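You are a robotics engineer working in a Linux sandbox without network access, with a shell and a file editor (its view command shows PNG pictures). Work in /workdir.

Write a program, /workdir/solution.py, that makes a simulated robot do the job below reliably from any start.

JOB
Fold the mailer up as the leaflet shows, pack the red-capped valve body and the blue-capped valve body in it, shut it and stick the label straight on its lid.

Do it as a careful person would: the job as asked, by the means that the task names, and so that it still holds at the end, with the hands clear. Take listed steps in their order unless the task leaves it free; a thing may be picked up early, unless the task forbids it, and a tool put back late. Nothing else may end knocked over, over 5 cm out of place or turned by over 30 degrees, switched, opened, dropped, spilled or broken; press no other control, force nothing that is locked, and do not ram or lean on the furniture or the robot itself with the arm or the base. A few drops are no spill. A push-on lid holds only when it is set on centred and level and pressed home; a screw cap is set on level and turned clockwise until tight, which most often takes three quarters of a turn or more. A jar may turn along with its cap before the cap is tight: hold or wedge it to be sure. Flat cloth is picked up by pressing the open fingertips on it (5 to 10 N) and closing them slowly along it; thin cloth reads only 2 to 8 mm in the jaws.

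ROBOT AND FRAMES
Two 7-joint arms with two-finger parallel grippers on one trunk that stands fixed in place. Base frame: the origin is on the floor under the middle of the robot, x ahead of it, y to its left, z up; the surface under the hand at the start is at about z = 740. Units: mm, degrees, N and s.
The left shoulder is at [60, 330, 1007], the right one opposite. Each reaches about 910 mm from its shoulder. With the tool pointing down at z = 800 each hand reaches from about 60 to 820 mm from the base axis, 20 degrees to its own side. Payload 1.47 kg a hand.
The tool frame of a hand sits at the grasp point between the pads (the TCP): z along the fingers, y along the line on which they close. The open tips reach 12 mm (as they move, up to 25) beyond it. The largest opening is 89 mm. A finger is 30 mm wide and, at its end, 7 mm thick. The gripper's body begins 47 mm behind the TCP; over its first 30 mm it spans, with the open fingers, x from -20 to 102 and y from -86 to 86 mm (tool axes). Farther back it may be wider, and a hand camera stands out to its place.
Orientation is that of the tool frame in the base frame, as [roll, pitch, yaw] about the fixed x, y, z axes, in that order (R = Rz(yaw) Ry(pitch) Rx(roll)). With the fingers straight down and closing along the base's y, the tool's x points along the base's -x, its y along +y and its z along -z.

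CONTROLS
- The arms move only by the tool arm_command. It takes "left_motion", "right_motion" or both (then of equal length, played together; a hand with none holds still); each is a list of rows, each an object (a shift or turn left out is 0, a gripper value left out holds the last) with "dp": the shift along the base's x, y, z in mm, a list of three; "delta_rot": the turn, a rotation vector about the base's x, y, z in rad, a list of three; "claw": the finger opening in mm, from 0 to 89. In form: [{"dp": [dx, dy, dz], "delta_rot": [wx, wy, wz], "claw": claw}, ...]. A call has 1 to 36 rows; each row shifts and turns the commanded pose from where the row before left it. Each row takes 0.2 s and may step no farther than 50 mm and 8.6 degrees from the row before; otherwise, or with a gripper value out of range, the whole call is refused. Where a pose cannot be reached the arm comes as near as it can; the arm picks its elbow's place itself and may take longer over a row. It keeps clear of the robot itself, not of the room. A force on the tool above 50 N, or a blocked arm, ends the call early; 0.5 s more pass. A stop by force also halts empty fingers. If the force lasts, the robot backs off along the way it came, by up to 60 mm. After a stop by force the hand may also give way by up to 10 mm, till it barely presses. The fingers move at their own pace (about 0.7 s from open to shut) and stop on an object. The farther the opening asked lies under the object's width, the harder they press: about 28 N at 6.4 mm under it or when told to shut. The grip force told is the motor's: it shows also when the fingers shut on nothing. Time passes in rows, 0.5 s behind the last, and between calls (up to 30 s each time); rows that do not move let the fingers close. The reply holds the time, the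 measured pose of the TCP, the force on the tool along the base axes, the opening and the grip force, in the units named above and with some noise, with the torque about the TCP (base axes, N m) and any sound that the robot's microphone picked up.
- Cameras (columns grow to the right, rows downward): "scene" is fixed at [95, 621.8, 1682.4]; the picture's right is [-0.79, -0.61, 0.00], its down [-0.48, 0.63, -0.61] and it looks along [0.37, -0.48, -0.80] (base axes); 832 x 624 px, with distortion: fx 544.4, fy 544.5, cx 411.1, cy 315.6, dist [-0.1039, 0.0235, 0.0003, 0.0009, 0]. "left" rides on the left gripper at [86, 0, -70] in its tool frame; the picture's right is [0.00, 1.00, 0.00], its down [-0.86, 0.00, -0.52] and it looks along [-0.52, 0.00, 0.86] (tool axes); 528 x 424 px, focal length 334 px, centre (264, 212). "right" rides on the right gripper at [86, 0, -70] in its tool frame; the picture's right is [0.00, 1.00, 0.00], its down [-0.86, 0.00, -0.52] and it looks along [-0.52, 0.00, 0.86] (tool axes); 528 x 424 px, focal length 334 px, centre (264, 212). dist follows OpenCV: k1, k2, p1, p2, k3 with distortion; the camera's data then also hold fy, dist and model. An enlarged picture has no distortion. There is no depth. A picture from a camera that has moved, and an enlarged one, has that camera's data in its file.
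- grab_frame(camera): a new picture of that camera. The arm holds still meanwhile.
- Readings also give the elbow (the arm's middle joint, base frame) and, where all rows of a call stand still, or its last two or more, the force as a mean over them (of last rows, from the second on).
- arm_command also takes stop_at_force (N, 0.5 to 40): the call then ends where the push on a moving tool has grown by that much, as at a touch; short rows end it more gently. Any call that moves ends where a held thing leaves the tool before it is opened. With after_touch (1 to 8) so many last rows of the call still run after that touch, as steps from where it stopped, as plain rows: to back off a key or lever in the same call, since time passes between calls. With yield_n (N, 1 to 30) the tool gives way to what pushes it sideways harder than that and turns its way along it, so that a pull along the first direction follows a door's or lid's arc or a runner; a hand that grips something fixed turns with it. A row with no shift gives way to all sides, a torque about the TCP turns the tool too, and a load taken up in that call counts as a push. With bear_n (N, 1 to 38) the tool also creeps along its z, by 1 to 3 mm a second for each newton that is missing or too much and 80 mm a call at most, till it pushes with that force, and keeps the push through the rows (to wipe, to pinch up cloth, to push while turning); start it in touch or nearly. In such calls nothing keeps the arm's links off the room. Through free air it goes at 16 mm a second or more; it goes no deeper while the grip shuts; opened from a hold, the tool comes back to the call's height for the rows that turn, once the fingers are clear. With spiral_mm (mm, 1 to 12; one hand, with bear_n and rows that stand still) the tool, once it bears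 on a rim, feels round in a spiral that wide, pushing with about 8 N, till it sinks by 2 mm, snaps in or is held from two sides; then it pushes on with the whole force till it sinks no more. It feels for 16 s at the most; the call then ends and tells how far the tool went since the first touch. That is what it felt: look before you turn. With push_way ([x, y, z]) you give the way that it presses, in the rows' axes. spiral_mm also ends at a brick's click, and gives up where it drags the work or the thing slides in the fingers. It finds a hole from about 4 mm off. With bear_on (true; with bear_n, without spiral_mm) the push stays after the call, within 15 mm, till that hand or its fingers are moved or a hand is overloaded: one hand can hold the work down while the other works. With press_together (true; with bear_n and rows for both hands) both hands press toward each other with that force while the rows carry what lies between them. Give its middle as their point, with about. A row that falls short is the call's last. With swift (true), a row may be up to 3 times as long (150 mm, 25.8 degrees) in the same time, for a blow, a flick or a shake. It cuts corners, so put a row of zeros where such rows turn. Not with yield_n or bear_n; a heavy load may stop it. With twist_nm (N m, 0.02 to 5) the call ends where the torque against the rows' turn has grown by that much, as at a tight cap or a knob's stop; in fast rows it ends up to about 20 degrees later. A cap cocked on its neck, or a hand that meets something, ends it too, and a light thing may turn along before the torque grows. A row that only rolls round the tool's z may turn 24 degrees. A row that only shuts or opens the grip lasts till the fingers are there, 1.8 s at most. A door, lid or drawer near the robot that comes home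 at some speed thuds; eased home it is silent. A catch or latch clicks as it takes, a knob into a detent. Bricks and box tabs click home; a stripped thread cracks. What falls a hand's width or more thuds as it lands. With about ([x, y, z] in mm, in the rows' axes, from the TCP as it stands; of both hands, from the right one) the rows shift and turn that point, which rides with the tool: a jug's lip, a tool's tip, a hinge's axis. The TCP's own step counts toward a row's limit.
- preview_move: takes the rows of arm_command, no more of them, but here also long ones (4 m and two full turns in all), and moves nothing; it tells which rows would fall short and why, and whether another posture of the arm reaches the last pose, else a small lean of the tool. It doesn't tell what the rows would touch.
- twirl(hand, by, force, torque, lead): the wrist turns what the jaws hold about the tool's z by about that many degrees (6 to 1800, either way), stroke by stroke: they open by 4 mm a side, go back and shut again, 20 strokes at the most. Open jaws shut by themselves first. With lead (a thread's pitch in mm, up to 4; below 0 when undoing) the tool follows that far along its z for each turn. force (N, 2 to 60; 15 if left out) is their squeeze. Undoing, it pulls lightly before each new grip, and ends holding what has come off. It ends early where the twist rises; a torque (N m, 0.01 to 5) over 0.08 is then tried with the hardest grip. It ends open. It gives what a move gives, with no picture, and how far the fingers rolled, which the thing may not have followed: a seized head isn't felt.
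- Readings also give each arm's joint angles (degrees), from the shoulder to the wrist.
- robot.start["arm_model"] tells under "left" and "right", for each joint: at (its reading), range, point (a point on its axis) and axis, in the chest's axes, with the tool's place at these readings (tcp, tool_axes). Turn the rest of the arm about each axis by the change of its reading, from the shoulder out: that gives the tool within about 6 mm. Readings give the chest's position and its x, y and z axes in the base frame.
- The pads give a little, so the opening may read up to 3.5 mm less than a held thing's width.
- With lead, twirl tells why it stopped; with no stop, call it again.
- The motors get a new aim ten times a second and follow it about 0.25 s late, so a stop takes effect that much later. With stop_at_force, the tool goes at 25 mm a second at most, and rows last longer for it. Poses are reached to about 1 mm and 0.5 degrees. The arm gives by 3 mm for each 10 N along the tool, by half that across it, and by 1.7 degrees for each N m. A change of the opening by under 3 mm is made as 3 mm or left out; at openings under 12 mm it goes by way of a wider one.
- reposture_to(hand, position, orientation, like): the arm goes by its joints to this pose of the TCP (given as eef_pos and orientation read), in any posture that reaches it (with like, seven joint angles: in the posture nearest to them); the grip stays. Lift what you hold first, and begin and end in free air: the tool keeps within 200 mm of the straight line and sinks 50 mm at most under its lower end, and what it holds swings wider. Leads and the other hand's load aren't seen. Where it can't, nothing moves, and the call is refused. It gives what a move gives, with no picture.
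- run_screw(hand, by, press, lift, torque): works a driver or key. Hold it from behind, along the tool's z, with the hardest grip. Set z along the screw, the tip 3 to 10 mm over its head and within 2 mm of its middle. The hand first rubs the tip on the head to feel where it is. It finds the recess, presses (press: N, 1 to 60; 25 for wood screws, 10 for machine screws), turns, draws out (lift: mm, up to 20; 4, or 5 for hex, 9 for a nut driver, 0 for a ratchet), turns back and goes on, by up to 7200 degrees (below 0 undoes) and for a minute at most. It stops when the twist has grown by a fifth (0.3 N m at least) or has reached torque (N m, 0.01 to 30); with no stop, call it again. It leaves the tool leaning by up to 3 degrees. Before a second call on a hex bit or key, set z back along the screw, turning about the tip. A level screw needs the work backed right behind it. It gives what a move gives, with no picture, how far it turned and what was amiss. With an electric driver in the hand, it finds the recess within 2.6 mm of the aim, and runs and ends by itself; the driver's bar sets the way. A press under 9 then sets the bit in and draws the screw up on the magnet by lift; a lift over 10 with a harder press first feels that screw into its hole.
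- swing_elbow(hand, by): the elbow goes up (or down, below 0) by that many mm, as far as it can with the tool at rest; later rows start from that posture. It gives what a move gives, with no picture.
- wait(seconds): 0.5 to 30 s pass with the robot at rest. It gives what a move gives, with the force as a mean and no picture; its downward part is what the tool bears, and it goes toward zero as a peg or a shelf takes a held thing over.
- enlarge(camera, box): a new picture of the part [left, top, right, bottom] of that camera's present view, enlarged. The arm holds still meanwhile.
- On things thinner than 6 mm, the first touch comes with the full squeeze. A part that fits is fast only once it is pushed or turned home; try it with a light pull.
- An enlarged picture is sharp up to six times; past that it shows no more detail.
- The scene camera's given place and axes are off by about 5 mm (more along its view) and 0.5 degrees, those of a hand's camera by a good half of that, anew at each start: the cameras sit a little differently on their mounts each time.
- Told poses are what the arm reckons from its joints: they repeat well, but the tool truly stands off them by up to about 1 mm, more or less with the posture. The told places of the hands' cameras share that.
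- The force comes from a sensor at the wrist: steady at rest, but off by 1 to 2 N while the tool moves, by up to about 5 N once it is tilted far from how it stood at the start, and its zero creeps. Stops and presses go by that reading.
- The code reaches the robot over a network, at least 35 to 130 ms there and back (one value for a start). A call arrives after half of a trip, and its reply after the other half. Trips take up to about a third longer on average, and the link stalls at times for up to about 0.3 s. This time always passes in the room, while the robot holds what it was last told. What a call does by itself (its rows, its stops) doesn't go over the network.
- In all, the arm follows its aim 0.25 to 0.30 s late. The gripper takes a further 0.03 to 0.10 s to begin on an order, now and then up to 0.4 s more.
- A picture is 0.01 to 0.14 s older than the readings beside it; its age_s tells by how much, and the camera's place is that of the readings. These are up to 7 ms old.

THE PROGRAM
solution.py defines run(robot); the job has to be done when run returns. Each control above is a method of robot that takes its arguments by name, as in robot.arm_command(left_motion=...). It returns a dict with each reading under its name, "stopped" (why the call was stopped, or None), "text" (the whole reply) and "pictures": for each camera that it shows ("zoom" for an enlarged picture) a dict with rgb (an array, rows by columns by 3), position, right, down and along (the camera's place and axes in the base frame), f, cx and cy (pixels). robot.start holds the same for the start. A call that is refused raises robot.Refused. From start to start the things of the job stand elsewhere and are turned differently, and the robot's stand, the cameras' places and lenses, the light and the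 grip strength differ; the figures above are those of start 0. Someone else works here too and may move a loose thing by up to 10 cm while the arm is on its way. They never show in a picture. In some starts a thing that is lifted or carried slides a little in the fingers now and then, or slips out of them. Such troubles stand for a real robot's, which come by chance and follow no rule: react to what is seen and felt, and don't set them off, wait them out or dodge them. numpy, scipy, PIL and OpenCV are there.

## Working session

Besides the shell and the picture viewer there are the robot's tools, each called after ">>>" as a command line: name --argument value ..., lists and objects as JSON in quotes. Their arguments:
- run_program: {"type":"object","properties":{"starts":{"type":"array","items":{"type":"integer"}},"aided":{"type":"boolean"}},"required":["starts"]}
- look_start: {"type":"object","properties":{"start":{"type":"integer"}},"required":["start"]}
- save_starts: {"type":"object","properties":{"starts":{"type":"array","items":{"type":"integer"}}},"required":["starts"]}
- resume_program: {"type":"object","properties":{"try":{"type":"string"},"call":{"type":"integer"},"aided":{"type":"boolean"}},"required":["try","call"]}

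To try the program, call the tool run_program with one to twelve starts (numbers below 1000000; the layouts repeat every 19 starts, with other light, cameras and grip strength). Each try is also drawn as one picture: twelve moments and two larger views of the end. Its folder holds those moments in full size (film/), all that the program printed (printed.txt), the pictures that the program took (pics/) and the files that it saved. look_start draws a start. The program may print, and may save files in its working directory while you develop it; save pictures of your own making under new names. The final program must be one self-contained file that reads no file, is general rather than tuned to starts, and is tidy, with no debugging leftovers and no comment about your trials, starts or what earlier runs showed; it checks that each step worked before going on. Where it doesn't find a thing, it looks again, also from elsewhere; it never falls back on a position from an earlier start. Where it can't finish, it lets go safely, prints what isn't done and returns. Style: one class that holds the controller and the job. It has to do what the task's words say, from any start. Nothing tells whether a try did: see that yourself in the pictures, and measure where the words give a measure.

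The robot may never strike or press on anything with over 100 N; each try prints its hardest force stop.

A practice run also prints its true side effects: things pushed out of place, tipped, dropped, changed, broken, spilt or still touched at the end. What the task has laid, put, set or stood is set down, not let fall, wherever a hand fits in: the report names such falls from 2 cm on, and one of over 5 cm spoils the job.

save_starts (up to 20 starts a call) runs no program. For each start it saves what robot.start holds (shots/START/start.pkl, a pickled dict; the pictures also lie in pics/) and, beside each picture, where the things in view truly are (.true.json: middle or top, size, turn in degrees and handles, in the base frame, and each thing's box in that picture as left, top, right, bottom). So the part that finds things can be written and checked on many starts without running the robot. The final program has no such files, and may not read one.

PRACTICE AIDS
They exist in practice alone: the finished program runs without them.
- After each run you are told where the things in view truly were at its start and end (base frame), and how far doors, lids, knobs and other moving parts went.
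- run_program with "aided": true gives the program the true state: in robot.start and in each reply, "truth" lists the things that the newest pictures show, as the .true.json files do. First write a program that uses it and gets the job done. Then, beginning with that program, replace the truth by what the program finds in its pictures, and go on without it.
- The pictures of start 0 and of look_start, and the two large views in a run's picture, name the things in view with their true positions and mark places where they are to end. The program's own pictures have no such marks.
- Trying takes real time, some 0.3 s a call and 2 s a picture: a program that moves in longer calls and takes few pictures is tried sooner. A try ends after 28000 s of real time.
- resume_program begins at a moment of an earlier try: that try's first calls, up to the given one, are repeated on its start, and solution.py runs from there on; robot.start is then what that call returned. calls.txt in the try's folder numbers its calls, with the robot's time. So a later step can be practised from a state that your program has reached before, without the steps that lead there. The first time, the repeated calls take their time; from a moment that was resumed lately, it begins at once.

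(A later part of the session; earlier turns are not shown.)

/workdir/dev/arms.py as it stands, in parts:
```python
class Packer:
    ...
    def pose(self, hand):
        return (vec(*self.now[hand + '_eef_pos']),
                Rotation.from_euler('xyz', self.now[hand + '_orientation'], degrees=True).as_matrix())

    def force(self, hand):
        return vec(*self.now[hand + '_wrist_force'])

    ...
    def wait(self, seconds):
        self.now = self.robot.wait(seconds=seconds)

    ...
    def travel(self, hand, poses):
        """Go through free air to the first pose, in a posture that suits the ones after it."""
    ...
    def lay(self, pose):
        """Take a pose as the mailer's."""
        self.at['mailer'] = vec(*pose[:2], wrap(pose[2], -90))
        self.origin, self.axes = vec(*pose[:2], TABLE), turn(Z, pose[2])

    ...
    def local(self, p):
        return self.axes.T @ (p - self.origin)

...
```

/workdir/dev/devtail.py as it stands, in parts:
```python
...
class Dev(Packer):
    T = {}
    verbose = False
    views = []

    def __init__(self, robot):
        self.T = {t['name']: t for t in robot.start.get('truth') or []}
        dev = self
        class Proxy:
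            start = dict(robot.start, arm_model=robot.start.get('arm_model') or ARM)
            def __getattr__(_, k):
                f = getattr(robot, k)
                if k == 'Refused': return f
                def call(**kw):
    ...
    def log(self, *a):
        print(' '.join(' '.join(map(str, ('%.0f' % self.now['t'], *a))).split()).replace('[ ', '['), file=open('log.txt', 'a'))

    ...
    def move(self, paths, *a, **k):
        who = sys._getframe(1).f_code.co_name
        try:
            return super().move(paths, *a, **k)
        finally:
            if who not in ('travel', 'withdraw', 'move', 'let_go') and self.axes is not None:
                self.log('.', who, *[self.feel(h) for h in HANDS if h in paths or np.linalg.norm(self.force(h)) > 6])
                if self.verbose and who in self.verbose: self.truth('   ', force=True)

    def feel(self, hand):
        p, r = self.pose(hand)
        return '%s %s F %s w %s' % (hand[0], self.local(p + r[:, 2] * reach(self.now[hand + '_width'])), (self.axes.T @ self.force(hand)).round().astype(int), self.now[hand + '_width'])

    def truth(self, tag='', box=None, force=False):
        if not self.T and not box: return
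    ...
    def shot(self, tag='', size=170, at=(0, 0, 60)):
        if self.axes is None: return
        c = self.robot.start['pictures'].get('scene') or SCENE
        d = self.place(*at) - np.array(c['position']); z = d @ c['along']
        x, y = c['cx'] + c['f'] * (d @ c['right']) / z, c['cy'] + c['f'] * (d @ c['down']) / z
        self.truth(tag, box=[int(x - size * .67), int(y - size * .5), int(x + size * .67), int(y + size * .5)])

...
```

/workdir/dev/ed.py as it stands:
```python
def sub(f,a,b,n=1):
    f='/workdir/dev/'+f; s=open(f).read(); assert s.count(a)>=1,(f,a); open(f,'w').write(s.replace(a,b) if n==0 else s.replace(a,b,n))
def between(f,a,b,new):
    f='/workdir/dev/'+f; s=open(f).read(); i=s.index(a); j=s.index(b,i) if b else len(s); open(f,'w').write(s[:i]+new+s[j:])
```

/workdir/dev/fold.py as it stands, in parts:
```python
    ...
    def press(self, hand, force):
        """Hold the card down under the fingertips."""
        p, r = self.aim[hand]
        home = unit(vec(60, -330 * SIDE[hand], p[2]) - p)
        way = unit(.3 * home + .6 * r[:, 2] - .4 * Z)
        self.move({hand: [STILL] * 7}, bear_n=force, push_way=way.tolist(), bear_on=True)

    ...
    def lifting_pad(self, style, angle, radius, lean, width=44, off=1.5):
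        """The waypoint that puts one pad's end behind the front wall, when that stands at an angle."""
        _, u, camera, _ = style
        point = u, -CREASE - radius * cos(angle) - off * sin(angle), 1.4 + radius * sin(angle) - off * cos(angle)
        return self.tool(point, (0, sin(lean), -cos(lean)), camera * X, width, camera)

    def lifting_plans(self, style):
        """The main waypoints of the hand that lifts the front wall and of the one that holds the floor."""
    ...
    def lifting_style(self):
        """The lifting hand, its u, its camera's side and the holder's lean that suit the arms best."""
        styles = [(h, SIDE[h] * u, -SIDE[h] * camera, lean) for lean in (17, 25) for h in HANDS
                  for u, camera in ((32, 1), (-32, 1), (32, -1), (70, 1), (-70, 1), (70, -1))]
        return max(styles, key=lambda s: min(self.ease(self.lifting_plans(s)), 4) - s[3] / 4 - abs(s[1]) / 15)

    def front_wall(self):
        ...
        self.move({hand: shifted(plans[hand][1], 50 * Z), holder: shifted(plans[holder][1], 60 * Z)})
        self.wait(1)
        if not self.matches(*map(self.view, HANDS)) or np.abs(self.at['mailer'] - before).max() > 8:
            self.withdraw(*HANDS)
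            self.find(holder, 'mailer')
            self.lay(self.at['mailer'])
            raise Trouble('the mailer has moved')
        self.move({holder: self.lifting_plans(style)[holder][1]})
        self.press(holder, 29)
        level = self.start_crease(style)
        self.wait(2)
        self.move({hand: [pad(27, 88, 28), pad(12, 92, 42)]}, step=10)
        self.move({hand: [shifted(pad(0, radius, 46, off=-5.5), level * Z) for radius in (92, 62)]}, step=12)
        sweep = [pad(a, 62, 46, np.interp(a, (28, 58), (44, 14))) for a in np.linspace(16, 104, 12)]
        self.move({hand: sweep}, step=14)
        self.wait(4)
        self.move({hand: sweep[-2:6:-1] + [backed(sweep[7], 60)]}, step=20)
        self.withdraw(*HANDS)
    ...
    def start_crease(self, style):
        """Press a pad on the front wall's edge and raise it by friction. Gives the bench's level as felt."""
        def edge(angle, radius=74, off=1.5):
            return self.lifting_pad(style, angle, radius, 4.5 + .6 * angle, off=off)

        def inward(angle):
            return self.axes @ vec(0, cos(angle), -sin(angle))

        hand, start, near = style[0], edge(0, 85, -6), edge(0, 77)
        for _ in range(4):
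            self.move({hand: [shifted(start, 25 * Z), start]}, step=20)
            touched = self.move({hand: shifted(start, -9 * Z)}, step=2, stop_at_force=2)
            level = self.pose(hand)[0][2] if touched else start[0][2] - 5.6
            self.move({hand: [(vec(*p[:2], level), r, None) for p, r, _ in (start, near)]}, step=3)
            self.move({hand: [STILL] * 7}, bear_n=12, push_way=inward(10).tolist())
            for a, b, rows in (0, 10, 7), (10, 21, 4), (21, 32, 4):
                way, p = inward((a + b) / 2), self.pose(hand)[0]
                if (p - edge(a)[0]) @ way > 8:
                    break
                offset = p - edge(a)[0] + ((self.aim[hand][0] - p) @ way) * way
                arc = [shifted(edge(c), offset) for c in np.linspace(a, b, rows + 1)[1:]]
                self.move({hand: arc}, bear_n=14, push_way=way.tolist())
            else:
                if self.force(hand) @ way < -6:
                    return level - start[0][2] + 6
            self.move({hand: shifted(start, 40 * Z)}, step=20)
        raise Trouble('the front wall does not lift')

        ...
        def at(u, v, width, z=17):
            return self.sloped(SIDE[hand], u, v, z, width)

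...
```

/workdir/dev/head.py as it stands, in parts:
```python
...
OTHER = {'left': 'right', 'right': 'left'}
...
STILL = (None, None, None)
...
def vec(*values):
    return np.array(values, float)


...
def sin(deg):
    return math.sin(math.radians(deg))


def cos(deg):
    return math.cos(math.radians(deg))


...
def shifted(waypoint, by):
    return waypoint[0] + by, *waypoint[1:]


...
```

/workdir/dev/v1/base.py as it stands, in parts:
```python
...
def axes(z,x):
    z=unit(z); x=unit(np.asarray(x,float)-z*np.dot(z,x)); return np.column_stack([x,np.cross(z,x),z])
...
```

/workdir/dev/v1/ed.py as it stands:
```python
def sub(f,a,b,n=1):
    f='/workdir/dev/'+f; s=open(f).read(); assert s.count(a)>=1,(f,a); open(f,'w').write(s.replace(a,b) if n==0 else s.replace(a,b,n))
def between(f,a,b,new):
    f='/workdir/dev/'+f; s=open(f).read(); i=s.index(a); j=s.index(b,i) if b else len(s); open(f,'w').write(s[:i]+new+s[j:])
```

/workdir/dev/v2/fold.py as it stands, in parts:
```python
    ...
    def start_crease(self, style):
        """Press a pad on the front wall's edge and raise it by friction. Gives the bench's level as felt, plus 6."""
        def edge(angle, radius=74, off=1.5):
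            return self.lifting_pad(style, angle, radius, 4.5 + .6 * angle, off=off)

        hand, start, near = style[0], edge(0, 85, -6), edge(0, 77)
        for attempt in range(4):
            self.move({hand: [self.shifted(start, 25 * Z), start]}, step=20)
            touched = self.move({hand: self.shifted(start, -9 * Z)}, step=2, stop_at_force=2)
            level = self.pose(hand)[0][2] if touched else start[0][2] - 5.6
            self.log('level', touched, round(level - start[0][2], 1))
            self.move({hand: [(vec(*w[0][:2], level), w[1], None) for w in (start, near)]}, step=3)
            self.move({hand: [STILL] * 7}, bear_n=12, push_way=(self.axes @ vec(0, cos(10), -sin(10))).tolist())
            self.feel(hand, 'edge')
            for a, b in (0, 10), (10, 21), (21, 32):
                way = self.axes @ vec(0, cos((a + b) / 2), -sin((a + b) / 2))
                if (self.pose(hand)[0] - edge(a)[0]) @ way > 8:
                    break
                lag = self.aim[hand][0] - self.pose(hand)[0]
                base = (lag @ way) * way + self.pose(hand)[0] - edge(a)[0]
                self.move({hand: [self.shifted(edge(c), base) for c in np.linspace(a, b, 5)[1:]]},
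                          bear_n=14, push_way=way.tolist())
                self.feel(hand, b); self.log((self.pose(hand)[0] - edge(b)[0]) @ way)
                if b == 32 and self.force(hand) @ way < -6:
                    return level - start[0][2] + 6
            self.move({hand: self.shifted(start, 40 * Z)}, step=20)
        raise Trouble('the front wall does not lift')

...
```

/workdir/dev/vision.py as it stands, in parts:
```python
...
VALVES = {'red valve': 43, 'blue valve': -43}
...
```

```bash
cd /workdir; W=210 dev/ps 23 1 1 076 | grep -E "press|start_crease|!|RETRY|style" | cut -c1-150 | head -40; echo; for s in 34 24; do W=260 dev/ps $s 1 1 076 | grep -B2 -A2 "passed its" | cut -c1-150; done
```

```text
62 lifting_style ('left', -32, 1, 17)
82 . press r [-30.3 -5. 6.3] F [5 -2 33] w 89.1
84 . start_crease l [-32. -110.1 7.7] F [0 0 0] w 43.5 r [-30.3 -4.9 6.3] F [4 -2 33] w 89.1
85 . start_crease l [-31.7 -109.8 2.2] F [0 0 1] w 43.5 r [-30.3 -4.9 6.3] F [5 -2 33] w 89.1
87 . start_crease l [-32.1 -101.4 2.3] F [0 0 1] w 43.5 r [-30.3 -4.9 6.3] F [4 -1 33] w 89.1
89 . start_crease l [-31.2 -96.8 1.8] F [0 -11 8] w 45.9 r [-30.4 -4.9 6.3] F [4 -1 33] w 89.1
89 ! stopped in row 3 (right hand): the force on the tool passed its limit at 50 N (the readings are from after the stop); the commanded pose is now t
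90 . start_crease l [-32.1 -96.6 2.4] F [0 0 1] w 43.5
90 RETRY a hand meets something
103 lifting_style ('left', -32, 1, 17)
120 . press r [-30.3 -4.9 6.3] F [5 -1 33] w 89.1
122 . start_crease l [-31.9 -109.1 7.5] F [0 0 0] w 43.5 r [-30.3 -4.8 6.3] F [4 -2 33] w 89.1
123 . start_crease l [-32. -110.1 2.2] F [0 0 1] w 43.5 r [-30.3 -4.8 6.3] F [4 -1 33] w 89.1
125 . start_crease l [-31.8 -101.2 2.2] F [0 0 0] w 43.5 r [-30.3 -4.8 6.3] F [4 -2 32] w 89.1
127 . start_crease l [-31.4 -96.8 1.3] F [-1 -11 8] w 45.6 r [-30.4 -4.9 6.3] F [4 -1 32] w 89.1
127 ! stopped in row 3 (left hand): the held thing left the tool; the commanded pose is now the measured one
129 . start_crease l [-32.8 -94. 12.4] F [-1 -14 0] w 45.9 r [-30.6 -2.9 6.3] F [3 1 31] w 89.1
131 . start_crease l [-33. -90.8 26.8] F [0 -17 1] w 46.7 r [-30.6 -1.8 6.3] F [3 4 30] w 89.1
131 ! stopped in row 4 (right hand): the force on the tool passed its limit at 50 N (the readings are from after the stop); the commanded pose is now 
132 . start_crease l [-33.1 -87.1 33.5] F [-1 0 0] w 43.5
132 RETRY a hand meets something
145 lifting_style ('left', -32, 1, 17)
164 . press r [-30.2 -4. 6.4] F [5 -1 34] w 89.1
165 . start_crease l [-32.1 -110.4 7.8] F [0 0 0] w 43.5 r [-30.2 -4. 6.4] F [5 -1 33] w 89.1
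166 . start_crease l [-31.7 -110.3 2.4] F [0 0 1] w 43.5 r [-30.3 -4. 6.4] F [5 -1 34] w 89.1
168 . start_crease l [-32.3 -101.4 2.7] F [0 0 0] w 43.5 r [-30.3 -4. 6.4] F [5 -1 34] w 89.1
170 . start_crease l [-31.7 -92.9 1.9] F [-1 -10 9] w 45.6 r [-30.3 -3.9 6.4] F [5 -1 33] w 89.1
170 ! stopped in row 3 (left hand): the held thing left the tool; the commanded pose is now the measured one
173 . start_crease l [-33.1 -89.9 14.4] F [-1 -14 1] w 45.9 r [-30.5 -2.6 6.3] F [4 1 31] w 89.1
174 . start_crease l [-30.6 -104.2 51.3] F [0 0 1] w 43.5 r [-30.5 -2.6 6.3] F [4 1 32] w 89.1
175 . start_crease l [-31.8 -110. 7.2] F [0 0 1] w 43.5 r [-30.4 -2.6 6.3] F [4 1 32] w 89.1
176 . start_crease l [-31.9 -109.6 2.5] F [0 0 1] w 43.5 r [-30.4 -2.6 6.3] F [4 1 32] w 89.1
178 . start_crease l [-31.7 -101.5 2.6] F [0 -1 1] w 43.5 r [-30.5 -2.6 6.3] F [4 1 32] w 89.1
180 . start_crease l [-31.6 -91.7 1.6] F [-1 -9 8] w 45.1 r [-30.5 -2.6 6.2] F [4 2 31] w 89.1
180 ! stopped in row 3 (left hand): the held thing left the tool; the commanded pose is now the measured one
181 ! stopped in row 5 (right hand): the force on the tool passed its limit at 50 N (the readings are from after the stop); the commanded pose is now 
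182 . start_crease l [-32.2 -89.1 9.2] F [0 0 0] w 43.5
182 RETRY a hand meets something

115 . start_crease l [-32.1 -97.3 1.8] F [-2 -10 9] w 45.8 r [-29.3 -4. 6.3] F [5 0 33] w 89.2
117 . start_crease l [-33.3 -95.1 12.9] F [-1 -14 0] w 46.5 r [-29.8 -2.5 6.5] F [3 2 32] w 89.2
117 ! stopped in row 4 (right hand): the force on the tool passed its limit at 50 N (the readings are from after the stop); the commanded pose is now 
118 . start_crease l [-34.3 -93.3 17.2] F [0 0 1] w 43.8 r [-29.5 -0.8 6.8] F [1 3 8] w 89.6
118 RETRY a hand meets something
110 ! stopped in row 3 (left hand): the held thing left the tool; the commanded pose is now the measured one
112 . start_crease l [-33.5 -94.1 13.6] F [1 -15 -1] w 45.5 r [-30.6 -2.8 6.8] F [2 3 30] w 89.3
112 ! stopped in row 4 (right hand): the force on the tool passed its limit at 50 N (the readings are from after the stop); the commanded pose is now 
114 . start_crease l [-34. -92. 18.9] F [0 -1 0] w 42.8
114 RETRY a hand meets something
```

```bash
cd /workdir; awk '$2>86 && $2<91' runs/076_start23/calls.txt; cat > solution.py <<'P'
def run(robot):
    s = robot.start
    for h in 'left', 'right':
        print(h, s[h + '_joint angles'], s[h + '_elbow'], s[h + '_eef_pos'], s[h + '_orientation'], s[h + '_wrist_force'])
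    print([l for l in s['text'].split('\n') if 'stop' in l])
P
```

```text
58 86.6 s arm_command
59 88.6 s arm_command
60 89.7 s arm_command
61 89.8 s enlarge
```

>>> resume_program --try "076_start23" --call 59

```text
start 23: the program ran to its end; ended at 89 s after 0 calls; force stops 0; side effects: fo box is still touched; fo box front is still touched; picture: runs/077_start23/film.png
truly, at the start (base frame, mm): mailer middle [360.0, -17.0, 741.0], turned -103.0 degrees; red-capped valve body middle [320.0, 342.0, 767.0], turned 66.0 degrees; mailer inside top [364.0, -17.0, 743.0], turned -103.0 degrees; blue-capped valve body middle [525.0, 424.0, 767.0], turned 106.0 degrees; label middle [468.0, -426.0, 815.0], turned -55.0 degrees; mailer right back ear middle [413.0, -157.0, 741.0], turned to 0.0 degrees (shut 90.0, open 0.0); mailer right lid wing middle [494.0, -173.0, 741.0], turned to 0.0 degrees (shut 90.0, open 0.0); mailer back wall middle [442.0, -35.0, 741.0], turned to -0.0 degrees (shut 90.0, open 0.0); mailer lid middle [523.0, -53.0, 741.0], turned to -0.0 degrees (shut 90.0, open 0.0); mailer right outer wall middle [328.0, -159.0, 741.0], turned to -0.0 degrees (shut 90.0, open 0.0); mailer right wall top middle [319.0, -199.0, 741.0], turned to 0.0 degrees (shut 90.0, open 0.0); mailer tuck flap middle [600.0, -70.0, 741.0], turned to -0.0 degrees (shut 90.0, open 0.0); mailer right inner wall middle [311.0, -238.0, 741.0], turned to 0.0 degrees (shut 90.0, open 0.0); mailer right front ear middle [252.0, -121.0, 741.0], turned to -0.0 degrees (shut 90.0, open 0.0); mailer front wall middle [278.0, 2.0, 741.0], turned to -0.0 degrees (shut 90.0, open 0.0); mailer left back ear middle [468.0, 88.0, 741.0], turned to 0.0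 degrees (shut 90.0, open 0.0)
truly, at the end (base frame, mm): mailer middle [360.0, -17.0, 741.0], turned -103.0 degrees; mailer inside top [364.0, -17.0, 743.0], turned -103.0 degrees; blue-capped valve body middle [525.0, 424.0, 767.0], turned 106.0 degrees; label middle [468.0, -426.0, 815.0], turned -55.0 degrees; mailer front wall middle [278.0, 2.0, 741.0], turned to 0.0 degrees (shut 90.0, open 0.0); mailer back wall middle [442.0, -35.0, 741.0], turned to 0.0 degrees (shut 90.0, open 0.0); mailer left front ear middle [307.0, 124.0, 741.0], turned to 0.0 degrees (shut 90.0, open 0.0); mailer left outer wall middle [392.0, 126.0, 741.0], turned to 0.0 degrees (shut 90.0, open 0.0); mailer left back ear middle [468.0, 88.0, 741.0], turned to 0.0 degrees (shut 90.0, open 0.0); mailer left wall top middle [401.0, 166.0, 742.0], turned to -0.0 degrees (shut 90.0, open 0.0); mailer right front ear middle [253.0, -121.0, 741.0], turned to 0.0 degrees (shut 90.0, open 0.0); mailer lid middle [523.0, -53.0, 742.0], turned to -0.0 degrees (shut 90.0, open 0.0); mailer right outer wall middle [328.0, -159.0, 741.0], turned to 0.0 degrees (shut 90.0, open 0.0); mailer right back ear middle [413.0, -157.0, 742.0], turned to 0.0 degrees (shut 90.0, open 0.0); mailer left lid wing middle [548.0, 69.0, 742.0], turned to 0.0 degrees (shut 90.0, open 0.0); mailer left inner wall middle [410.0, 205.0, 742.0], turned to -0.0 degrees (shut 90.0, open 0.0)
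truly, parts that move: mailer right back ear turns from 90 (shut) to 0 (open) degrees: 0 at the start, 0 to 0 on the way, 0 at the end; mailer right lid wing turns from 90 (shut) to 0 (open) degrees: 0 at the start, 0 to 0 on the way, 0 at the end; mailer back wall turns from 90 (shut) to 0 (open) degrees: -0 at the start, -0 to -0 on the way, 0 at the end; mailer lid turns from 90 (shut) to 0 (open) degrees: -0 at the start, -0 to -0 on the way, -0 at the end; mailer right outer wall turns from 90 (shut) to 0 (open) degrees: -0 at the start, -0 to -0 on the way, 0 at the end; mailer right wall top turns from 90 (shut) to 0 (open) degrees: 0 at the start, 0 to 0 on the way, 0 at the end; mailer tuck flap turns from 90 (shut) to 0 (open) degrees: -0 at the start, -0 to -0 on the way, -0 at the end; mailer right inner wall turns from 90 (shut) to 0 (open) degrees: 0 at the start, 0 to 0 on the way, 0 at the end
left [43.3, 4.2, 11.0, 153.5, -9.4, 20.1, -39.9] [106.0, 273.1, 1294.8] [269.8, 35.4, 765.1] [-176.4, 0.1, -103.0] [-10.8, 2.5, 7.9]
right [38.2, 24.2, 5.6, 122.4, 15.7, 43.5, 43.8] [189.1, -222.0, 1253.1] [364.0, 13.5, 757.8] [-180.0, 15.7, -12.7] [-2.0, -3.8, 32.6]
[]
```

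>>> resume_program --try "076_start23" --call 60

```text
start 23: the program ran to its end; ended at 90 s after 0 calls; force stops 1, the hardest at 50 N; side effects: fo box is still touched; picture: runs/078_start23/film.png
truly, at the start (base frame, mm): mailer middle [360.0, -17.0, 741.0], turned -103.0 degrees; red-capped valve body middle [320.0, 342.0, 767.0], turned 66.0 degrees; mailer inside top [364.0, -17.0, 743.0], turned -103.0 degrees; blue-capped valve body middle [525.0, 424.0, 767.0], turned 106.0 degrees; label middle [468.0, -426.0, 815.0], turned -55.0 degrees; mailer right back ear middle [413.0, -157.0, 741.0], turned to 0.0 degrees (shut 90.0, open 0.0); mailer right lid wing middle [494.0, -173.0, 741.0], turned to 0.0 degrees (shut 90.0, open 0.0); mailer back wall middle [442.0, -35.0, 741.0], turned to -0.0 degrees (shut 90.0, open 0.0); mailer lid middle [523.0, -53.0, 741.0], turned to -0.0 degrees (shut 90.0, open 0.0); mailer right outer wall middle [328.0, -159.0, 741.0], turned to -0.0 degrees (shut 90.0, open 0.0); mailer right wall top middle [319.0, -199.0, 741.0], turned to 0.0 degrees (shut 90.0, open 0.0); mailer tuck flap middle [600.0, -70.0, 741.0], turned to -0.0 degrees (shut 90.0, open 0.0); mailer right inner wall middle [311.0, -238.0, 741.0], turned to 0.0 degrees (shut 90.0, open 0.0); mailer right front ear middle [252.0, -121.0, 741.0], turned to -0.0 degrees (shut 90.0, open 0.0); mailer front wall middle [278.0, 2.0, 741.0], turned to -0.0 degrees (shut 90.0, open 0.0); mailer left back ear middle [468.0, 88.0, 741.0], turned to 0.0 degrees (shut 90.0, open 0.0)
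truly, at the end (base frame, mm): mailer middle [362.0, -17.0, 741.0], turned -103.0 degrees; mailer inside top [366.0, -17.0, 743.0], turned -103.0 degrees; blue-capped valve body middle [525.0, 424.0, 767.0], turned 106.0 degrees; label middle [468.0, -426.0, 815.0], turned -55.0 degrees; mailer front wall middle [280.0, 2.0, 742.0], turned to 0.4 degrees (shut 90.0, open 0.0); mailer back wall middle [444.0, -35.0, 741.0], turned to -0.0 degrees (shut 90.0, open 0.0); mailer left front ear middle [309.0, 124.0, 742.0], turned to 0.2 degrees (shut 90.0, open 0.0); mailer left outer wall middle [394.0, 126.0, 742.0], turned to 0.1 degrees (shut 90.0, open 0.0); mailer left back ear middle [470.0, 87.0, 742.0], turned to 0.2 degrees (shut 90.0, open 0.0); mailer left wall top middle [403.0, 166.0, 742.0], turned to -0.0 degrees (shut 90.0, open 0.0); mailer right front ear middle [254.0, -120.0, 742.0], turned to 0.0 degrees (shut 90.0, open 0.0); mailer lid middle [524.0, -54.0, 742.0], turned to 0.0 degrees (shut 90.0, open 0.0); mailer right outer wall middle [329.0, -159.0, 742.0], turned to 0.0 degrees (shut 90.0, open 0.0); mailer right back ear middle [414.0, -157.0, 742.0], turned to 0.0 degrees (shut 90.0, open 0.0); mailer left lid wing middle [550.0, 68.0, 742.0], turned to 0.1 degrees (shut 90.0, open 0.0); mailer left inner wall middle [412.0, 204.0, 742.0], turned to -0.0 degrees (shut 90.0, open 0.0)
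truly, parts that move: mailer right back ear turns from 90 (shut) to 0 (open) degrees: 0 at the start, 0 to 0 on the way, 0 at the end; mailer right lid wing turns from 90 (shut) to 0 (open) degrees: 0 at the start, 0 to 0 on the way, 0 at the end; mailer back wall turns from 90 (shut) to 0 (open) degrees: -0 at the start, -0 to -0 on the way, -0 at the end; mailer lid turns from 90 (shut) to 0 (open) degrees: -0 at the start, -0 to -0 on the way, 0 at the end; mailer right outer wall turns from 90 (shut) to 0 (open) degrees: -0 at the start, -0 to -0 on the way, 0 at the end; mailer right wall top turns from 90 (shut) to 0 (open) degrees: 0 at the start, 0 to 0 on the way, 0 at the end; mailer tuck flap turns from 90 (shut) to 0 (open) degrees: -0 at the start, -0 to -0 on the way, -0 at the end; mailer right inner wall turns from 90 (shut) to 0 (open) degrees: 0 at the start, 0 to 0 on the way, 0 at the end
left [43.9, 3.6, 10.4, 154.4, -12.1, 18.9, -37.2] [103.9, 275.0, 1295.9] [269.7, 36.1, 765.9] [-175.2, 0.0, -102.8] [0.2, 0.1, 0.7]
right [38.4, 24.1, 5.5, 122.4, 15.5, 43.4, 44.3] [188.0, -222.0, 1253.2] [364.5, 14.1, 758.4] [179.9, 15.5, -12.9] [-1.2, -0.6, 2.9]
['stops so far: 1, the hardest at 50 N', 'stopped in row 3 (right hand): the force on the tool passed its limit at 50 N (the readings are from after the stop); the commanded pose is now the measured one']
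```

```bash
cd /workdir; cat > dev/x3.py <<'P'


def run(robot):
    b = Dev(robot)
    m = b.T['mailer']; b.lay(vec(*m['centre'][:2], m['yaw']))
    b.at.update({n: vec(900, 900, 0) for n in VALVES})
    style = b.lifting_style(); hand, holder = style[0], OTHER[style[0]]
    plans = b.lifting_plans(style)
    for h in plans: b.travel(h, plans[h])
    def edge(angle, radius=74, off=1.5): return b.lifting_pad(style, angle, radius, 4.5 + .6 * angle, off=off)
    def inward(angle): return b.axes @ vec(0, cos(angle), -sin(angle))
    def tip(h): return b.local(b.pose(h)[0])
    out = open('exp.txt', 'w')
    for rep in range(4):
        for F, pre in (14, 0), (10, 0), (8, 0), (14, 4), (11, 4):
            b.wait(.5); b.truth(); m = b.T['mailer']; b.lay(vec(*m['centre'][:2], m['yaw']))
            plans = b.lifting_plans(style); res = []
            b.move({hand: shifted(plans[hand][1], 50 * Z), holder: shifted(plans[holder][1], 30 * Z)})
            try:
                b.move({holder: plans[holder][1]}); b.press(holder, 32)
                if pre:
                    p, r = b.aim[holder]
                    b.move({holder: [(p - b.axes[:, 1] * pre * k / 4, r, None) for k in range(1, 5)]}, bear_n=33, push_way=[0, 0, -1], bear_on=True)
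                v0 = tip(holder)[1]; res.append('Fh %s' % (b.axes.T @ b.force(holder)).round())
                start, near = edge(0, 85, -6), edge(0, 77)
                b.move({hand: [shifted(start, 25 * Z), start]}, step=20)
                touched = b.move({hand: shifted(start, -9 * Z)}, step=2, stop_at_force=2)
                level = b.pose(hand)[0][2] if touched else start[0][2] - 5.6
                b.move({hand: [(vec(*p[:2], level), r, None) for p, r, _ in (start, near)]}, step=3)
                b.move({hand: [STILL] * 7}, bear_n=F - 2, push_way=inward(10).tolist())
                for a, c in (0, 9), (9, 17):
                    way, p = inward((a + c) / 2), b.pose(hand)[0]
                    offset = p - edge(a)[0] + ((b.aim[hand][0] - p) @ way) * way
                    b.move({hand: [shifted(edge(x), offset) for x in np.linspace(a, c, 5)[1:]]}, bear_n=F, push_way=way.tolist())
                    res.append('in %.1f F %.0f dv %.1f' % ((b.pose(hand)[0] - edge(c)[0]) @ way, b.force(hand) @ way, tip(holder)[1] - v0))
                b.truth(); res.append('fw %s' % b.T['mailer front wall']['now'])
            except Trouble as t:
                res.append('STOP')
            print(F, pre, *res, file=out, flush=True)
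            b.move({hand: shifted(edge(0, 85, -6), 40 * Z)}, step=20)
            b.move({holder: shifted(plans[holder][1], 30 * Z)})
            b.wait(3)
P
dev/b x3.py
```

```text
(no output)
```

>>> run_program --starts '[23,18]' --aided true

```text
start 23: the program ran to its end; ended at 432 s after 326 calls; force stops 0; side effects: none; picture: runs/079_start23/film.png
truly, at the start (base frame, mm): mailer middle [360.0, -17.0, 741.0], turned -103.0 degrees; red-capped valve body middle [320.0, 342.0, 767.0], turned 66.0 degrees; mailer inside top [364.0, -17.0, 743.0], turned -103.0 degrees; blue-capped valve body middle [525.0, 424.0, 767.0], turned 106.0 degrees; label middle [468.0, -426.0, 815.0], turned -55.0 degrees; mailer right back ear middle [413.0, -157.0, 741.0], turned to 0.0 degrees (shut 90.0, open 0.0); mailer right lid wing middle [494.0, -173.0, 741.0], turned to 0.0 degrees (shut 90.0, open 0.0); mailer back wall middle [442.0, -35.0, 741.0], turned to -0.0 degrees (shut 90.0, open 0.0); mailer lid middle [523.0, -53.0, 741.0], turned to -0.0 degrees (shut 90.0, open 0.0); mailer right outer wall middle [328.0, -159.0, 741.0], turned to -0.0 degrees (shut 90.0, open 0.0); mailer right wall top middle [319.0, -199.0, 741.0], turned to 0.0 degrees (shut 90.0, open 0.0); mailer tuck flap middle [600.0, -70.0, 741.0], turned to -0.0 degrees (shut 90.0, open 0.0); mailer right inner wall middle [311.0, -238.0, 741.0], turned to 0.0 degrees (shut 90.0, open 0.0); mailer right front ear middle [252.0, -121.0, 741.0], turned to -0.0 degrees (shut 90.0, open 0.0); mailer front wall middle [278.0, 2.0, 741.0], turned to -0.0 degrees (shut 90.0, open 0.0); mailer left back ear middle [468.0, 88.0, 741.0], turned to 0.0 degrees (shut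 90.0, open 0.0)
truly, at the end (base frame, mm): mailer middle [331.0, -27.0, 742.0], turned -100.0 degrees; mailer inside top [335.0, -28.0, 743.0], turned -100.0 degrees; blue-capped valve body middle [525.0, 424.0, 767.0], turned 106.0 degrees; label middle [468.0, -426.0, 815.0], turned -55.0 degrees; mailer front wall middle [249.0, -12.0, 745.0], turned to 5.5 degrees (shut 90.0, open 0.0); mailer back wall middle [414.0, -42.0, 742.0], turned to 0.0 degrees (shut 90.0, open 0.0); mailer left front ear middle [273.0, 111.0, 745.0], turned to 0.0 degrees (shut 90.0, open 0.0); mailer left outer wall middle [358.0, 117.0, 742.0], turned to 0.1 degrees (shut 90.0, open 0.0); mailer left back ear middle [435.0, 81.0, 742.0], turned to 0.2 degrees (shut 90.0, open 0.0); mailer left wall top middle [365.0, 157.0, 742.0], turned to -0.1 degrees (shut 90.0, open 0.0); mailer right front ear middle [228.0, -135.0, 745.0], turned to -0.0 degrees (shut 90.0, open 0.0); mailer right outer wall middle [305.0, -171.0, 742.0], turned to 0.1 degrees (shut 90.0, open 0.0); mailer lid middle [495.0, -57.0, 742.0], turned to -0.0 degrees (shut 90.0, open 0.0); mailer right back ear middle [390.0, -165.0, 742.0], turned to 0.1 degrees (shut 90.0, open 0.0); mailer left lid wing middle [516.0, 65.0, 742.0], turned to 0.1 degrees (shut 90.0, open 0.0); mailer left inner wall middle [372.0, 196.0, 742.0], turned to -0.1 degrees (shut 90.0, open 0.0)
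truly, parts that move: mailer right back ear turns from 90 (shut) to 0 (open) degrees: 0 at the start, 0 to 0.1 on the way, 0.1 at the end; mailer right lid wing turns from 90 (shut) to 0 (open) degrees: 0 at the start, 0 to 0 on the way, 0 at the end; mailer back wall turns from 90 (shut) to 0 (open) degrees: -0 at the start, -0 to 0.1 on the way, 0 at the end; mailer lid turns from 90 (shut) to 0 (open) degrees: -0 at the start, -0.1 to -0 on the way, -0 at the end; mailer right outer wall turns from 90 (shut) to 0 (open) degrees: -0 at the start, -0 to 0.6 on the way, 0.1 at the end; mailer right wall top turns from 90 (shut) to 0 (open) degrees: 0 at the start, -0.1 to 0 on the way, -0.1 at the end; mailer tuck flap turns from 90 (shut) to 0 (open) degrees: -0 at the start, -0 to -0 on the way, -0 at the end; mailer right inner wall turns from 90 (shut) to 0 (open) degrees: 0 at the start, 0 to 0 on the way, 0 at the end

start 18: the program ran to its end; ended at 461 s after 331 calls; force stops 0; side effects: none; picture: runs/079_start18/film.png
truly, at the start (base frame, mm): mailer middle [368.0, -31.0, 741.0], turned -89.0 degrees; red-capped valve body middle [390.0, 453.0, 767.0], turned -5.0 degrees; mailer inside top [372.0, -31.0, 743.0], turned -89.0 degrees; blue-capped valve body middle [645.0, 328.0, 767.0], turned -21.0 degrees; label middle [651.0, -379.0, 815.0], turned -72.0 degrees; mailer right back ear middle [453.0, -154.0, 741.0], turned to 0.0 degrees (shut 90.0, open 0.0); mailer back wall middle [452.0, -28.0, 741.0], turned to -0.0 degrees (shut 90.0, open 0.0); mailer right lid wing middle [536.0, -150.0, 741.0], turned to 0.0 degrees (shut 90.0, open 0.0); mailer right outer wall middle [371.0, -177.0, 741.0], turned to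 -0.0 degrees (shut 90.0, open 0.0); mailer lid middle [534.0, -26.0, 741.0], turned to -0.0 degrees (shut 90.0, open 0.0); mailer right wall top middle [373.0, -217.0, 741.0], turned to 0.0 degrees (shut 90.0, open 0.0); mailer right inner wall middle [374.0, -257.0, 741.0], turned to 0.0 degrees (shut 90.0, open 0.0); mailer right front ear middle [289.0, -158.0, 741.0], turned to -0.0 degrees (shut 90.0, open 0.0); mailer front wall middle [284.0, -33.0, 741.0], turned to -0.0 degrees (shut 90.0, open 0.0); mailer tuck flap middle [613.0, -24.0, 741.0], turned to -0.0 degrees (shut 90.0, open 0.0); mailer left back ear middle [447.0, 97.0, 741.0], turned to 0.0 degrees (shut 90.0, open 0.0)
truly, at the end (base frame, mm): mailer middle [316.0, 0.0, 742.0], turned -95.0 degrees; red-capped valve body middle [390.0, 453.0, 767.0], turned -5.0 degrees; mailer inside top [320.0, 0.0, 743.0], turned -95.0 degrees; blue-capped valve body middle [645.0, 328.0, 767.0], turned -21.0 degrees; label middle [651.0, -379.0, 815.0], turned -72.0 degrees; mailer front wall middle [233.0, 7.0, 745.0], turned to 5.5 degrees (shut 90.0, open 0.0); mailer back wall middle [400.0, -6.0, 742.0], turned to 0.0 degrees (shut 90.0, open 0.0); mailer right front ear middle [224.0, -118.0, 745.0], turned to 0.1 degrees (shut 90.0, open 0.0); mailer right outer wall middle [304.0, -145.0, 742.0], turned to 0.0 degrees (shut 90.0, open 0.0); mailer right back ear middle [388.0, -131.0, 742.0], turned to 0.1 degrees (shut 90.0, open 0.0); mailer right wall top middle [301.0, -186.0, 742.0], turned to -0.0 degrees (shut 90.0, open 0.0); mailer left front ear middle [244.0, 132.0, 745.0], turned to 0.1 degrees (shut 90.0, open 0.0); mailer lid middle [482.0, -13.0, 742.0], turned to -0.0 degrees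 (shut 90.0, open 0.0); mailer left outer wall middle [328.0, 146.0, 742.0], turned to 0.2 degrees (shut 90.0, open 0.0); mailer left back ear middle [408.0, 119.0, 742.0], turned to 0.1 degrees (shut 90.0, open 0.0); mailer right lid wing middle [470.0, -136.0, 742.0], turned to 0.2 degrees (shut 90.0, open 0.0)
truly, parts that move: mailer right back ear turns from 90 (shut) to 0 (open) degrees: 0 at the start, 0 to 0.1 on the way, 0.1 at the end; mailer back wall turns from 90 (shut) to 0 (open) degrees: -0 at the start, -0 to -0 on the way, 0 at the end; mailer right lid wing turns from 90 (shut) to 0 (open) degrees: 0 at the start, 0 to 0.2 on the way, 0.2 at the end; mailer right outer wall turns from 90 (shut) to 0 (open) degrees: -0 at the start, -0 to 0.1 on the way, 0 at the end; mailer lid turns from 90 (shut) to 0 (open) degrees: -0 at the start, -0.1 to -0 on the way, -0 at the end; mailer right wall top turns from 90 (shut) to 0 (open) degrees: 0 at the start, -0.1 to 0 on the way, -0 at the end; mailer right inner wall turns from 90 (shut) to 0 (open) degrees: 0 at the start, 0 to 0 on the way, -0 at the end; mailer right front ear turns from 90 (shut) to 0 (open) degrees: -0 at the start, -0 to 0.1 on the way, 0.1 at the end
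```

```bash
cd /workdir; for d in runs/079*; do echo $d; sort -s -k1,1n -k2,2n $d/exp.txt; done
```

```text
runs/079_start18
8 0 Fh [-4. -0. 35.] in 0.2 F -9 dv 0.1 in 0.6 F -9 dv 0.2 fw 14.3
8 0 Fh [-5. -0. 36.] in 0.7 F -9 dv 0.1 in 1.2 F -9 dv 0.2 fw 17.6
8 0 Fh [-4.  0. 35.] in 0.7 F -8 dv 0.1 in 1.2 F -8 dv 0.1 fw 19.4
8 0 Fh [-4. -1. 38.] in 1.9 F -8 dv 0.1 in 2.1 F -9 dv 0.2 fw 18.9
10 0 Fh [-4. -1. 35.] in 0.9 F -10 dv 0.1 in 1.2 F -11 dv 0.4 fw 14.5
10 0 Fh [-5. -0. 36.] in 1.4 F -10 dv 0.1 in 2.1 F -10 dv 0.2 fw 18.0
10 0 Fh [-4.  0. 35.] in 1.6 F -8 dv 0.1 in 2.5 F -10 dv 0.2 fw 19.3
10 0 Fh [-6. -2. 38.] in 1.7 F -9 dv 0.2 in 3.0 F -11 dv 0.3 fw 19.5
11 4 Fh [-3.  6. 32.] in 0.1 F -12 dv -0.1 in 0.7 F -12 dv -0.0 fw 16.0
11 4 Fh [-3.  5. 31.] in 1.4 F -10 dv 0.0 in 2.1 F -11 dv 0.0 fw 18.2
11 4 Fh [-2.  6. 31.] in 1.4 F -10 dv -0.0 in 2.4 F -12 dv -0.0 fw 19.4
11 4 Fh [-3.  7. 30.] in 1.4 F -10 dv -0.1 in 2.2 F -11 dv -0.1 fw 19.2
14 0 Fh [-5. -1. 37.] in 1.6 F -14 dv 0.8 in 2.8 F -15 dv 2.0 fw 12.7
14 0 Fh [-4. -0. 36.] in 2.2 F -13 dv 0.6 in 3.2 F -14 dv 0.9 fw 17.7
14 0 Fh [-3.  0. 34.] in 2.0 F -13 dv 0.4 in 3.1 F -15 dv 0.5 fw 20.1
14 0 Fh [-4. -2. 37.] in 2.1 F -12 dv 0.6 in 3.1 F -13 dv 1.0 fw 19.5
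14 4 Fh [-3.  6. 32.] in 1.2 F -13 dv 0.0 in 2.1 F -16 dv 0.1 fw 14.0
14 4 Fh [-2.  6. 30.] in 1.6 F -13 dv 0.0 in 2.6 F -14 dv 0.0 fw 18.7
14 4 Fh [-3.  5. 32.] in 0.9 F -13 dv 0.2 in 1.9 F -15 dv 0.3 fw 18.8
14 4 Fh [-3.  6. 31.] in 2.2 F -12 dv 0.0 in 3.7 F -15 dv 0.1 fw 20.5
runs/079_start23
8 0 Fh [ 5. -2. 37.] in 0.4 F -8 dv 0.2 in 0.7 F -9 dv 0.2 fw 16.1
8 0 Fh [ 4. -1. 36.] in 0.2 F -8 dv 0.1 in 0.4 F -9 dv 0.1 fw 16.5
8 0 Fh [ 4. -2. 36.] in 0.8 F -8 dv 0.1 in 1.4 F -7 dv 0.2 fw 19.2
8 0 Fh [ 5. -1. 37.] in 0.8 F -9 dv 0.1 in 1.3 F -8 dv 0.1 fw 20.4
10 0 Fh [ 5. -1. 37.] in 0.8 F -10 dv 0.3 in 1.1 F -11 dv 0.3 fw 15.2
10 0 Fh [ 4. -0. 37.] in 0.4 F -10 dv 0.1 in 0.6 F -12 dv 0.2 fw 16.0
10 0 Fh [ 4. -2. 36.] in 1.4 F -8 dv 0.1 in 1.8 F -10 dv 0.2 fw 19.6
10 0 Fh [ 4. -0. 36.] in 0.8 F -10 dv 0.1 in 1.7 F -10 dv 0.2 fw 20.3
11 4 Fh [ 3.  5. 33.] in 0.6 F -11 dv -0.2 in 0.9 F -13 dv -0.1 fw 15.7
11 4 Fh [ 3.  6. 31.] in 0.6 F -11 dv -0.0 in 1.2 F -11 dv -0.0 fw 19.2
11 4 Fh [ 3.  5. 32.] in 1.2 F -9 dv -0.1 in 2.4 F -12 dv -0.1 fw 19.0
11 4 Fh [ 5.  5. 33.] in 1.2 F -9 dv -0.0 in 1.6 F -11 dv -0.0 fw 18.5
14 0 Fh [ 5. -2. 37.] in 2.3 F -13 dv 0.9 in 2.7 F -16 dv 1.4 fw 12.9
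14 0 Fh [ 5. -1. 36.] in 2.3 F -12 dv 0.9 in 2.8 F -16 dv 1.6 fw 15.3
14 0 Fh [ 5. -1. 36.] in 2.1 F -12 dv 0.3 in 3.4 F -15 dv 0.6 fw 17.4
14 0 Fh [ 5. -2. 36.] in 2.6 F -12 dv 0.7 in 3.7 F -15 dv 0.8 fw 18.3
14 4 Fh [ 4.  5. 32.] in 0.9 F -14 dv -0.0 in 1.3 F -15 dv 0.1 fw 14.9
14 4 Fh [ 3.  5. 33.] in 1.5 F -12 dv -0.1 in 1.8 F -15 dv 0.0 fw 15.9
14 4 Fh [ 4.  4. 33.] in 1.5 F -12 dv 0.0 in 2.2 F -16 dv 0.0 fw 18.1
14 4 Fh [ 5.  5. 32.] in 1.8 F -13 dv -0.1 in 2.5 F -15 dv -0.0 fw 20.5
```

```bash
cd /workdir/dev; python3 - <<'P'
from ed import *
sub('fold.py','''        self.press(holder, 29)
''','''        self.press(holder, 32)
        braced = shifted((*self.aim[holder], None), -4 * self.axes[:, 1])  # against the lifting hand's push
        self.move({holder: braced}, step=1, bear_n=33, push_way=[0, 0, -1], bear_on=True)
''')
sub('fold.py',"bear_n=12, push_way=inward(10)","bear_n=10, push_way=inward(10)")
sub('fold.py',"for a, b, rows in (0, 10, 7), (10, 21, 4), (21, 32, 4):","for a, b in (0, 10), (10, 21), (21, 32):")
sub('fold.py',"np.linspace(a, b, rows + 1)[1:]","np.linspace(a, b, 5)[1:]")
sub('fold.py',"bear_n=14, push_way=way","bear_n=12, push_way=way")
P
cd ..; W=150 dev/ps 22 2 5 076 | grep -vE "^[0-9]+ (\. ears|preview|stands)" | head -64
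```

```text
142 #### 2 raising the back wall
146 fit card [359.8 76.3 -110.8] 0.79 true [359. 76. -111.]
146 route back wall [359.8 76.3 -110.8]
153 . take_wall l [-60.2 -55. 44.5] F [0 0 0] w 19.5
155 . take_wall l [-60.7 -49.5 49.1] F [1 3 8] w 9.6
155 RETRY the front wall is not in the fingers
155 382,69,741/-111/0 fw=64
166 fit card [382.1 69.8 -110.4] 0.78 true [382. 70. -111.]
166 route back wall [382.1 69.8 -110.4]
172 . take_wall l [-60.7 -54.2 44.9] F [1 0 0] w 20.1
173 . take_wall l [-61.3 -48. 51.8] F [1 4 10] w 4.3
174 . take_wall l [-60. -47.4 53.6] F [1 3 8] w 3.7
178 fit card [382.8 70.8 -109.9] 0.75 true [383. 71. -110.]
184 . back_wall l [-59.4 -47.6 53.5] F [0 1 11] w 3.1 r [54.5 250.2 18.3] F [-1 1 1] w 0.0
186 . press l [-59.2 -48. 53.4] F [0 2 9] w 3.1 r [52.9 245.9 2.7] F [9 -5 29] w 0.0
192 . back_wall l [-59.6 135.7 116.6] F [1 4 12] w 3.7 r [51.5 246.6 2.6] F [7 -2 28] w 0.0
198 . back_wall l [-60.3 48.7 140.2] F [0 0 4] w 3.1 r [51.3 246.6 2.6] F [6 -2 29] w 0.0
201 . back_wall r [187.7 243.4 137.8] F [-1 1 1] w 0.0
205 . back_wall l [-59.9 -45.5 53.2] F [1 0 4] w 3.1
209 fit card [383.7 70.6 -109.7] 0.48 true [385. 71. -110.]
209 lean 58
209 end 385,71,742/-110/0 bw=58 fw=89
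210 #### 3 folding the right ears
213 route sides [430. 168.2 -96. ]
215 . slide l [-154. -48.4 53.3] F [2 0 5] w 3.1
218 fit card [429.8 168. -95.9] 0.48 true [431. 168. -96.]
230 ! stopped in row 9 (right hand): the held thing left the tool; the commanded pose is now the measured one
248 end 432,169,742/-96/0 bw=58 fw=89 rbe=77 rfe=87
249 #### 4 folding the left ears
252 fit card [430.3 169. -95.5] 0.47 true [432. 169. -96.]
252 route sides [430.3 169. -95.5]
259 . take_wall r [60. -46.8 45.5] F [-1 1 1] w 20.5
260 . take_wall r [60.3 -46.5 45.4] F [-1 1 2] w 2.8
261 . take_wall r [60.3 -46.5 45.3] F [-1 1 2] w 2.8
269 fit card [431. 169.4 -95.5] 0.46 true [431. 169. -96.]
301 end 431,169,742/-96/1 bw=54 fw=88 lbe=78 lfe=87 rbe=77 rfe=87
302 #### 5 rolling the left side over
304 route sides [431. 169.4 -95.5]
307 fit card [431. 169.8 -95.5] 0.45 true [431. 169. -96.]
316 . side r [102.8 -47. 67.3] F [-4 1 6] w 3.1
318 . side l [-173.3 -11.7 185.3] F [0 0 0] w 0.0 r [102.9 -47.3 66.8] F [-5 2 6] w 3.1
321 . side l [-193.9 -12.1 81.7] F [0 1 0] w 0.0 r [60.5 -46.8 46.9] F [0 1 3] w 3.1
325 . side l [-61.7 -11.6 59.7] F [1 -1 9] w 0.0
330 . side l [-214.8 -12.3 199.9] F [0 0 0] w 0.0
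341 . lock_side l [-105.6 -0.1 78.1] F [1 0 1] w 79.7
343 . lock_side l [-83. 3. 43.] F [0 1 1] w 54.9
347 . lock_side l [-102.8 4.1 30.1] F [4 -1 3] w 19.5
350 . lock_side l [-104. 4.8 99. ] F [0 0 0] w 34.4
351 . lock_side l [-102.1 4.8 86.2] F [0 0 0] w 0.0
353 . lock_side l [-101.7 6.2 82.4] F [-1 -5 16] w 0.0
354 . lock_side l [-102. 4.4 103.4] F [0 0 0] w 0.0
357 . lock_side l [-106.5 5.8 30.3] F [-4 2 6] w 57.7
360 . lock_side l [-104. 4.1 99.8] F [-1 0 0] w 40.9
361 . lock_side l [-101.6 4.4 87.6] F [0 -1 1] w 41.5
363 . lock_side l [-102.2 4.1 57.7] F [0 0 0] w 39.7
365 . lock_side l [-101.4 3.7 106.2] F [-1 0 -1] w 38.8
368 . lock_side l [-102.5 4.5 23.7] F [4 -1 4] w 6.5
370 . lock_side l [-103. 4.2 98.6] F [0 0 0] w 34.1
371 . lock_side l [-101.7 4.7 86.1] F [0 0 0] w 0.0
373 . lock_side l [-101.6 6.8 47.1] F [0 2 4] w 0.0
374 . lock_side l [-101. 4.1 105.9] F [0 0 0] w 0.0
377 . lock_side l [-105.2 2.1 22.4] F [0 0 0] w 8.4
379 . lock_side l [-103.8 1.8 97.7] F [0 0 0] w 34.4
380 . lock_side l [-101.9 2.1 85.3] F [0 0 0] w 0.0
```

```bash
cd /workdir/dev; python3 - <<'P'
from ed import *
sub('devtail.py',"                if self.verbose and who in self.verbose: self.truth('   ', force=True)","""                if self.verbose and who in self.verbose: self.truth('   ', force=True)
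                if self.verbose and who + '+' in self.verbose: self.shot('   ', 130, self.focus)""")
sub('devtail.py',"    views = []\n","    views = []\n    focus = (-80, 0, 60)\n")
sub('devtail.py',"F %s w %s' %","F %s w %s g %.0f' %")
sub('devtail.py',"self.now[hand + '_width'])\n\n    def truth","self.now[hand + '_width'], self.now[hand + '_gripper_force'])\n\n    def truth")
P
cd ..; cat > dev/x4.py <<'P'
def _attempt(self, what, step, *a):
    try: step(*a); return True
    except Trouble as t: self.log('RETRY', t); return False
Dev.attempt = _attempt
P
V="lock_side+ side" dev/rs 076 22 5 6 x4.py
```

```text
resume at call 181
```

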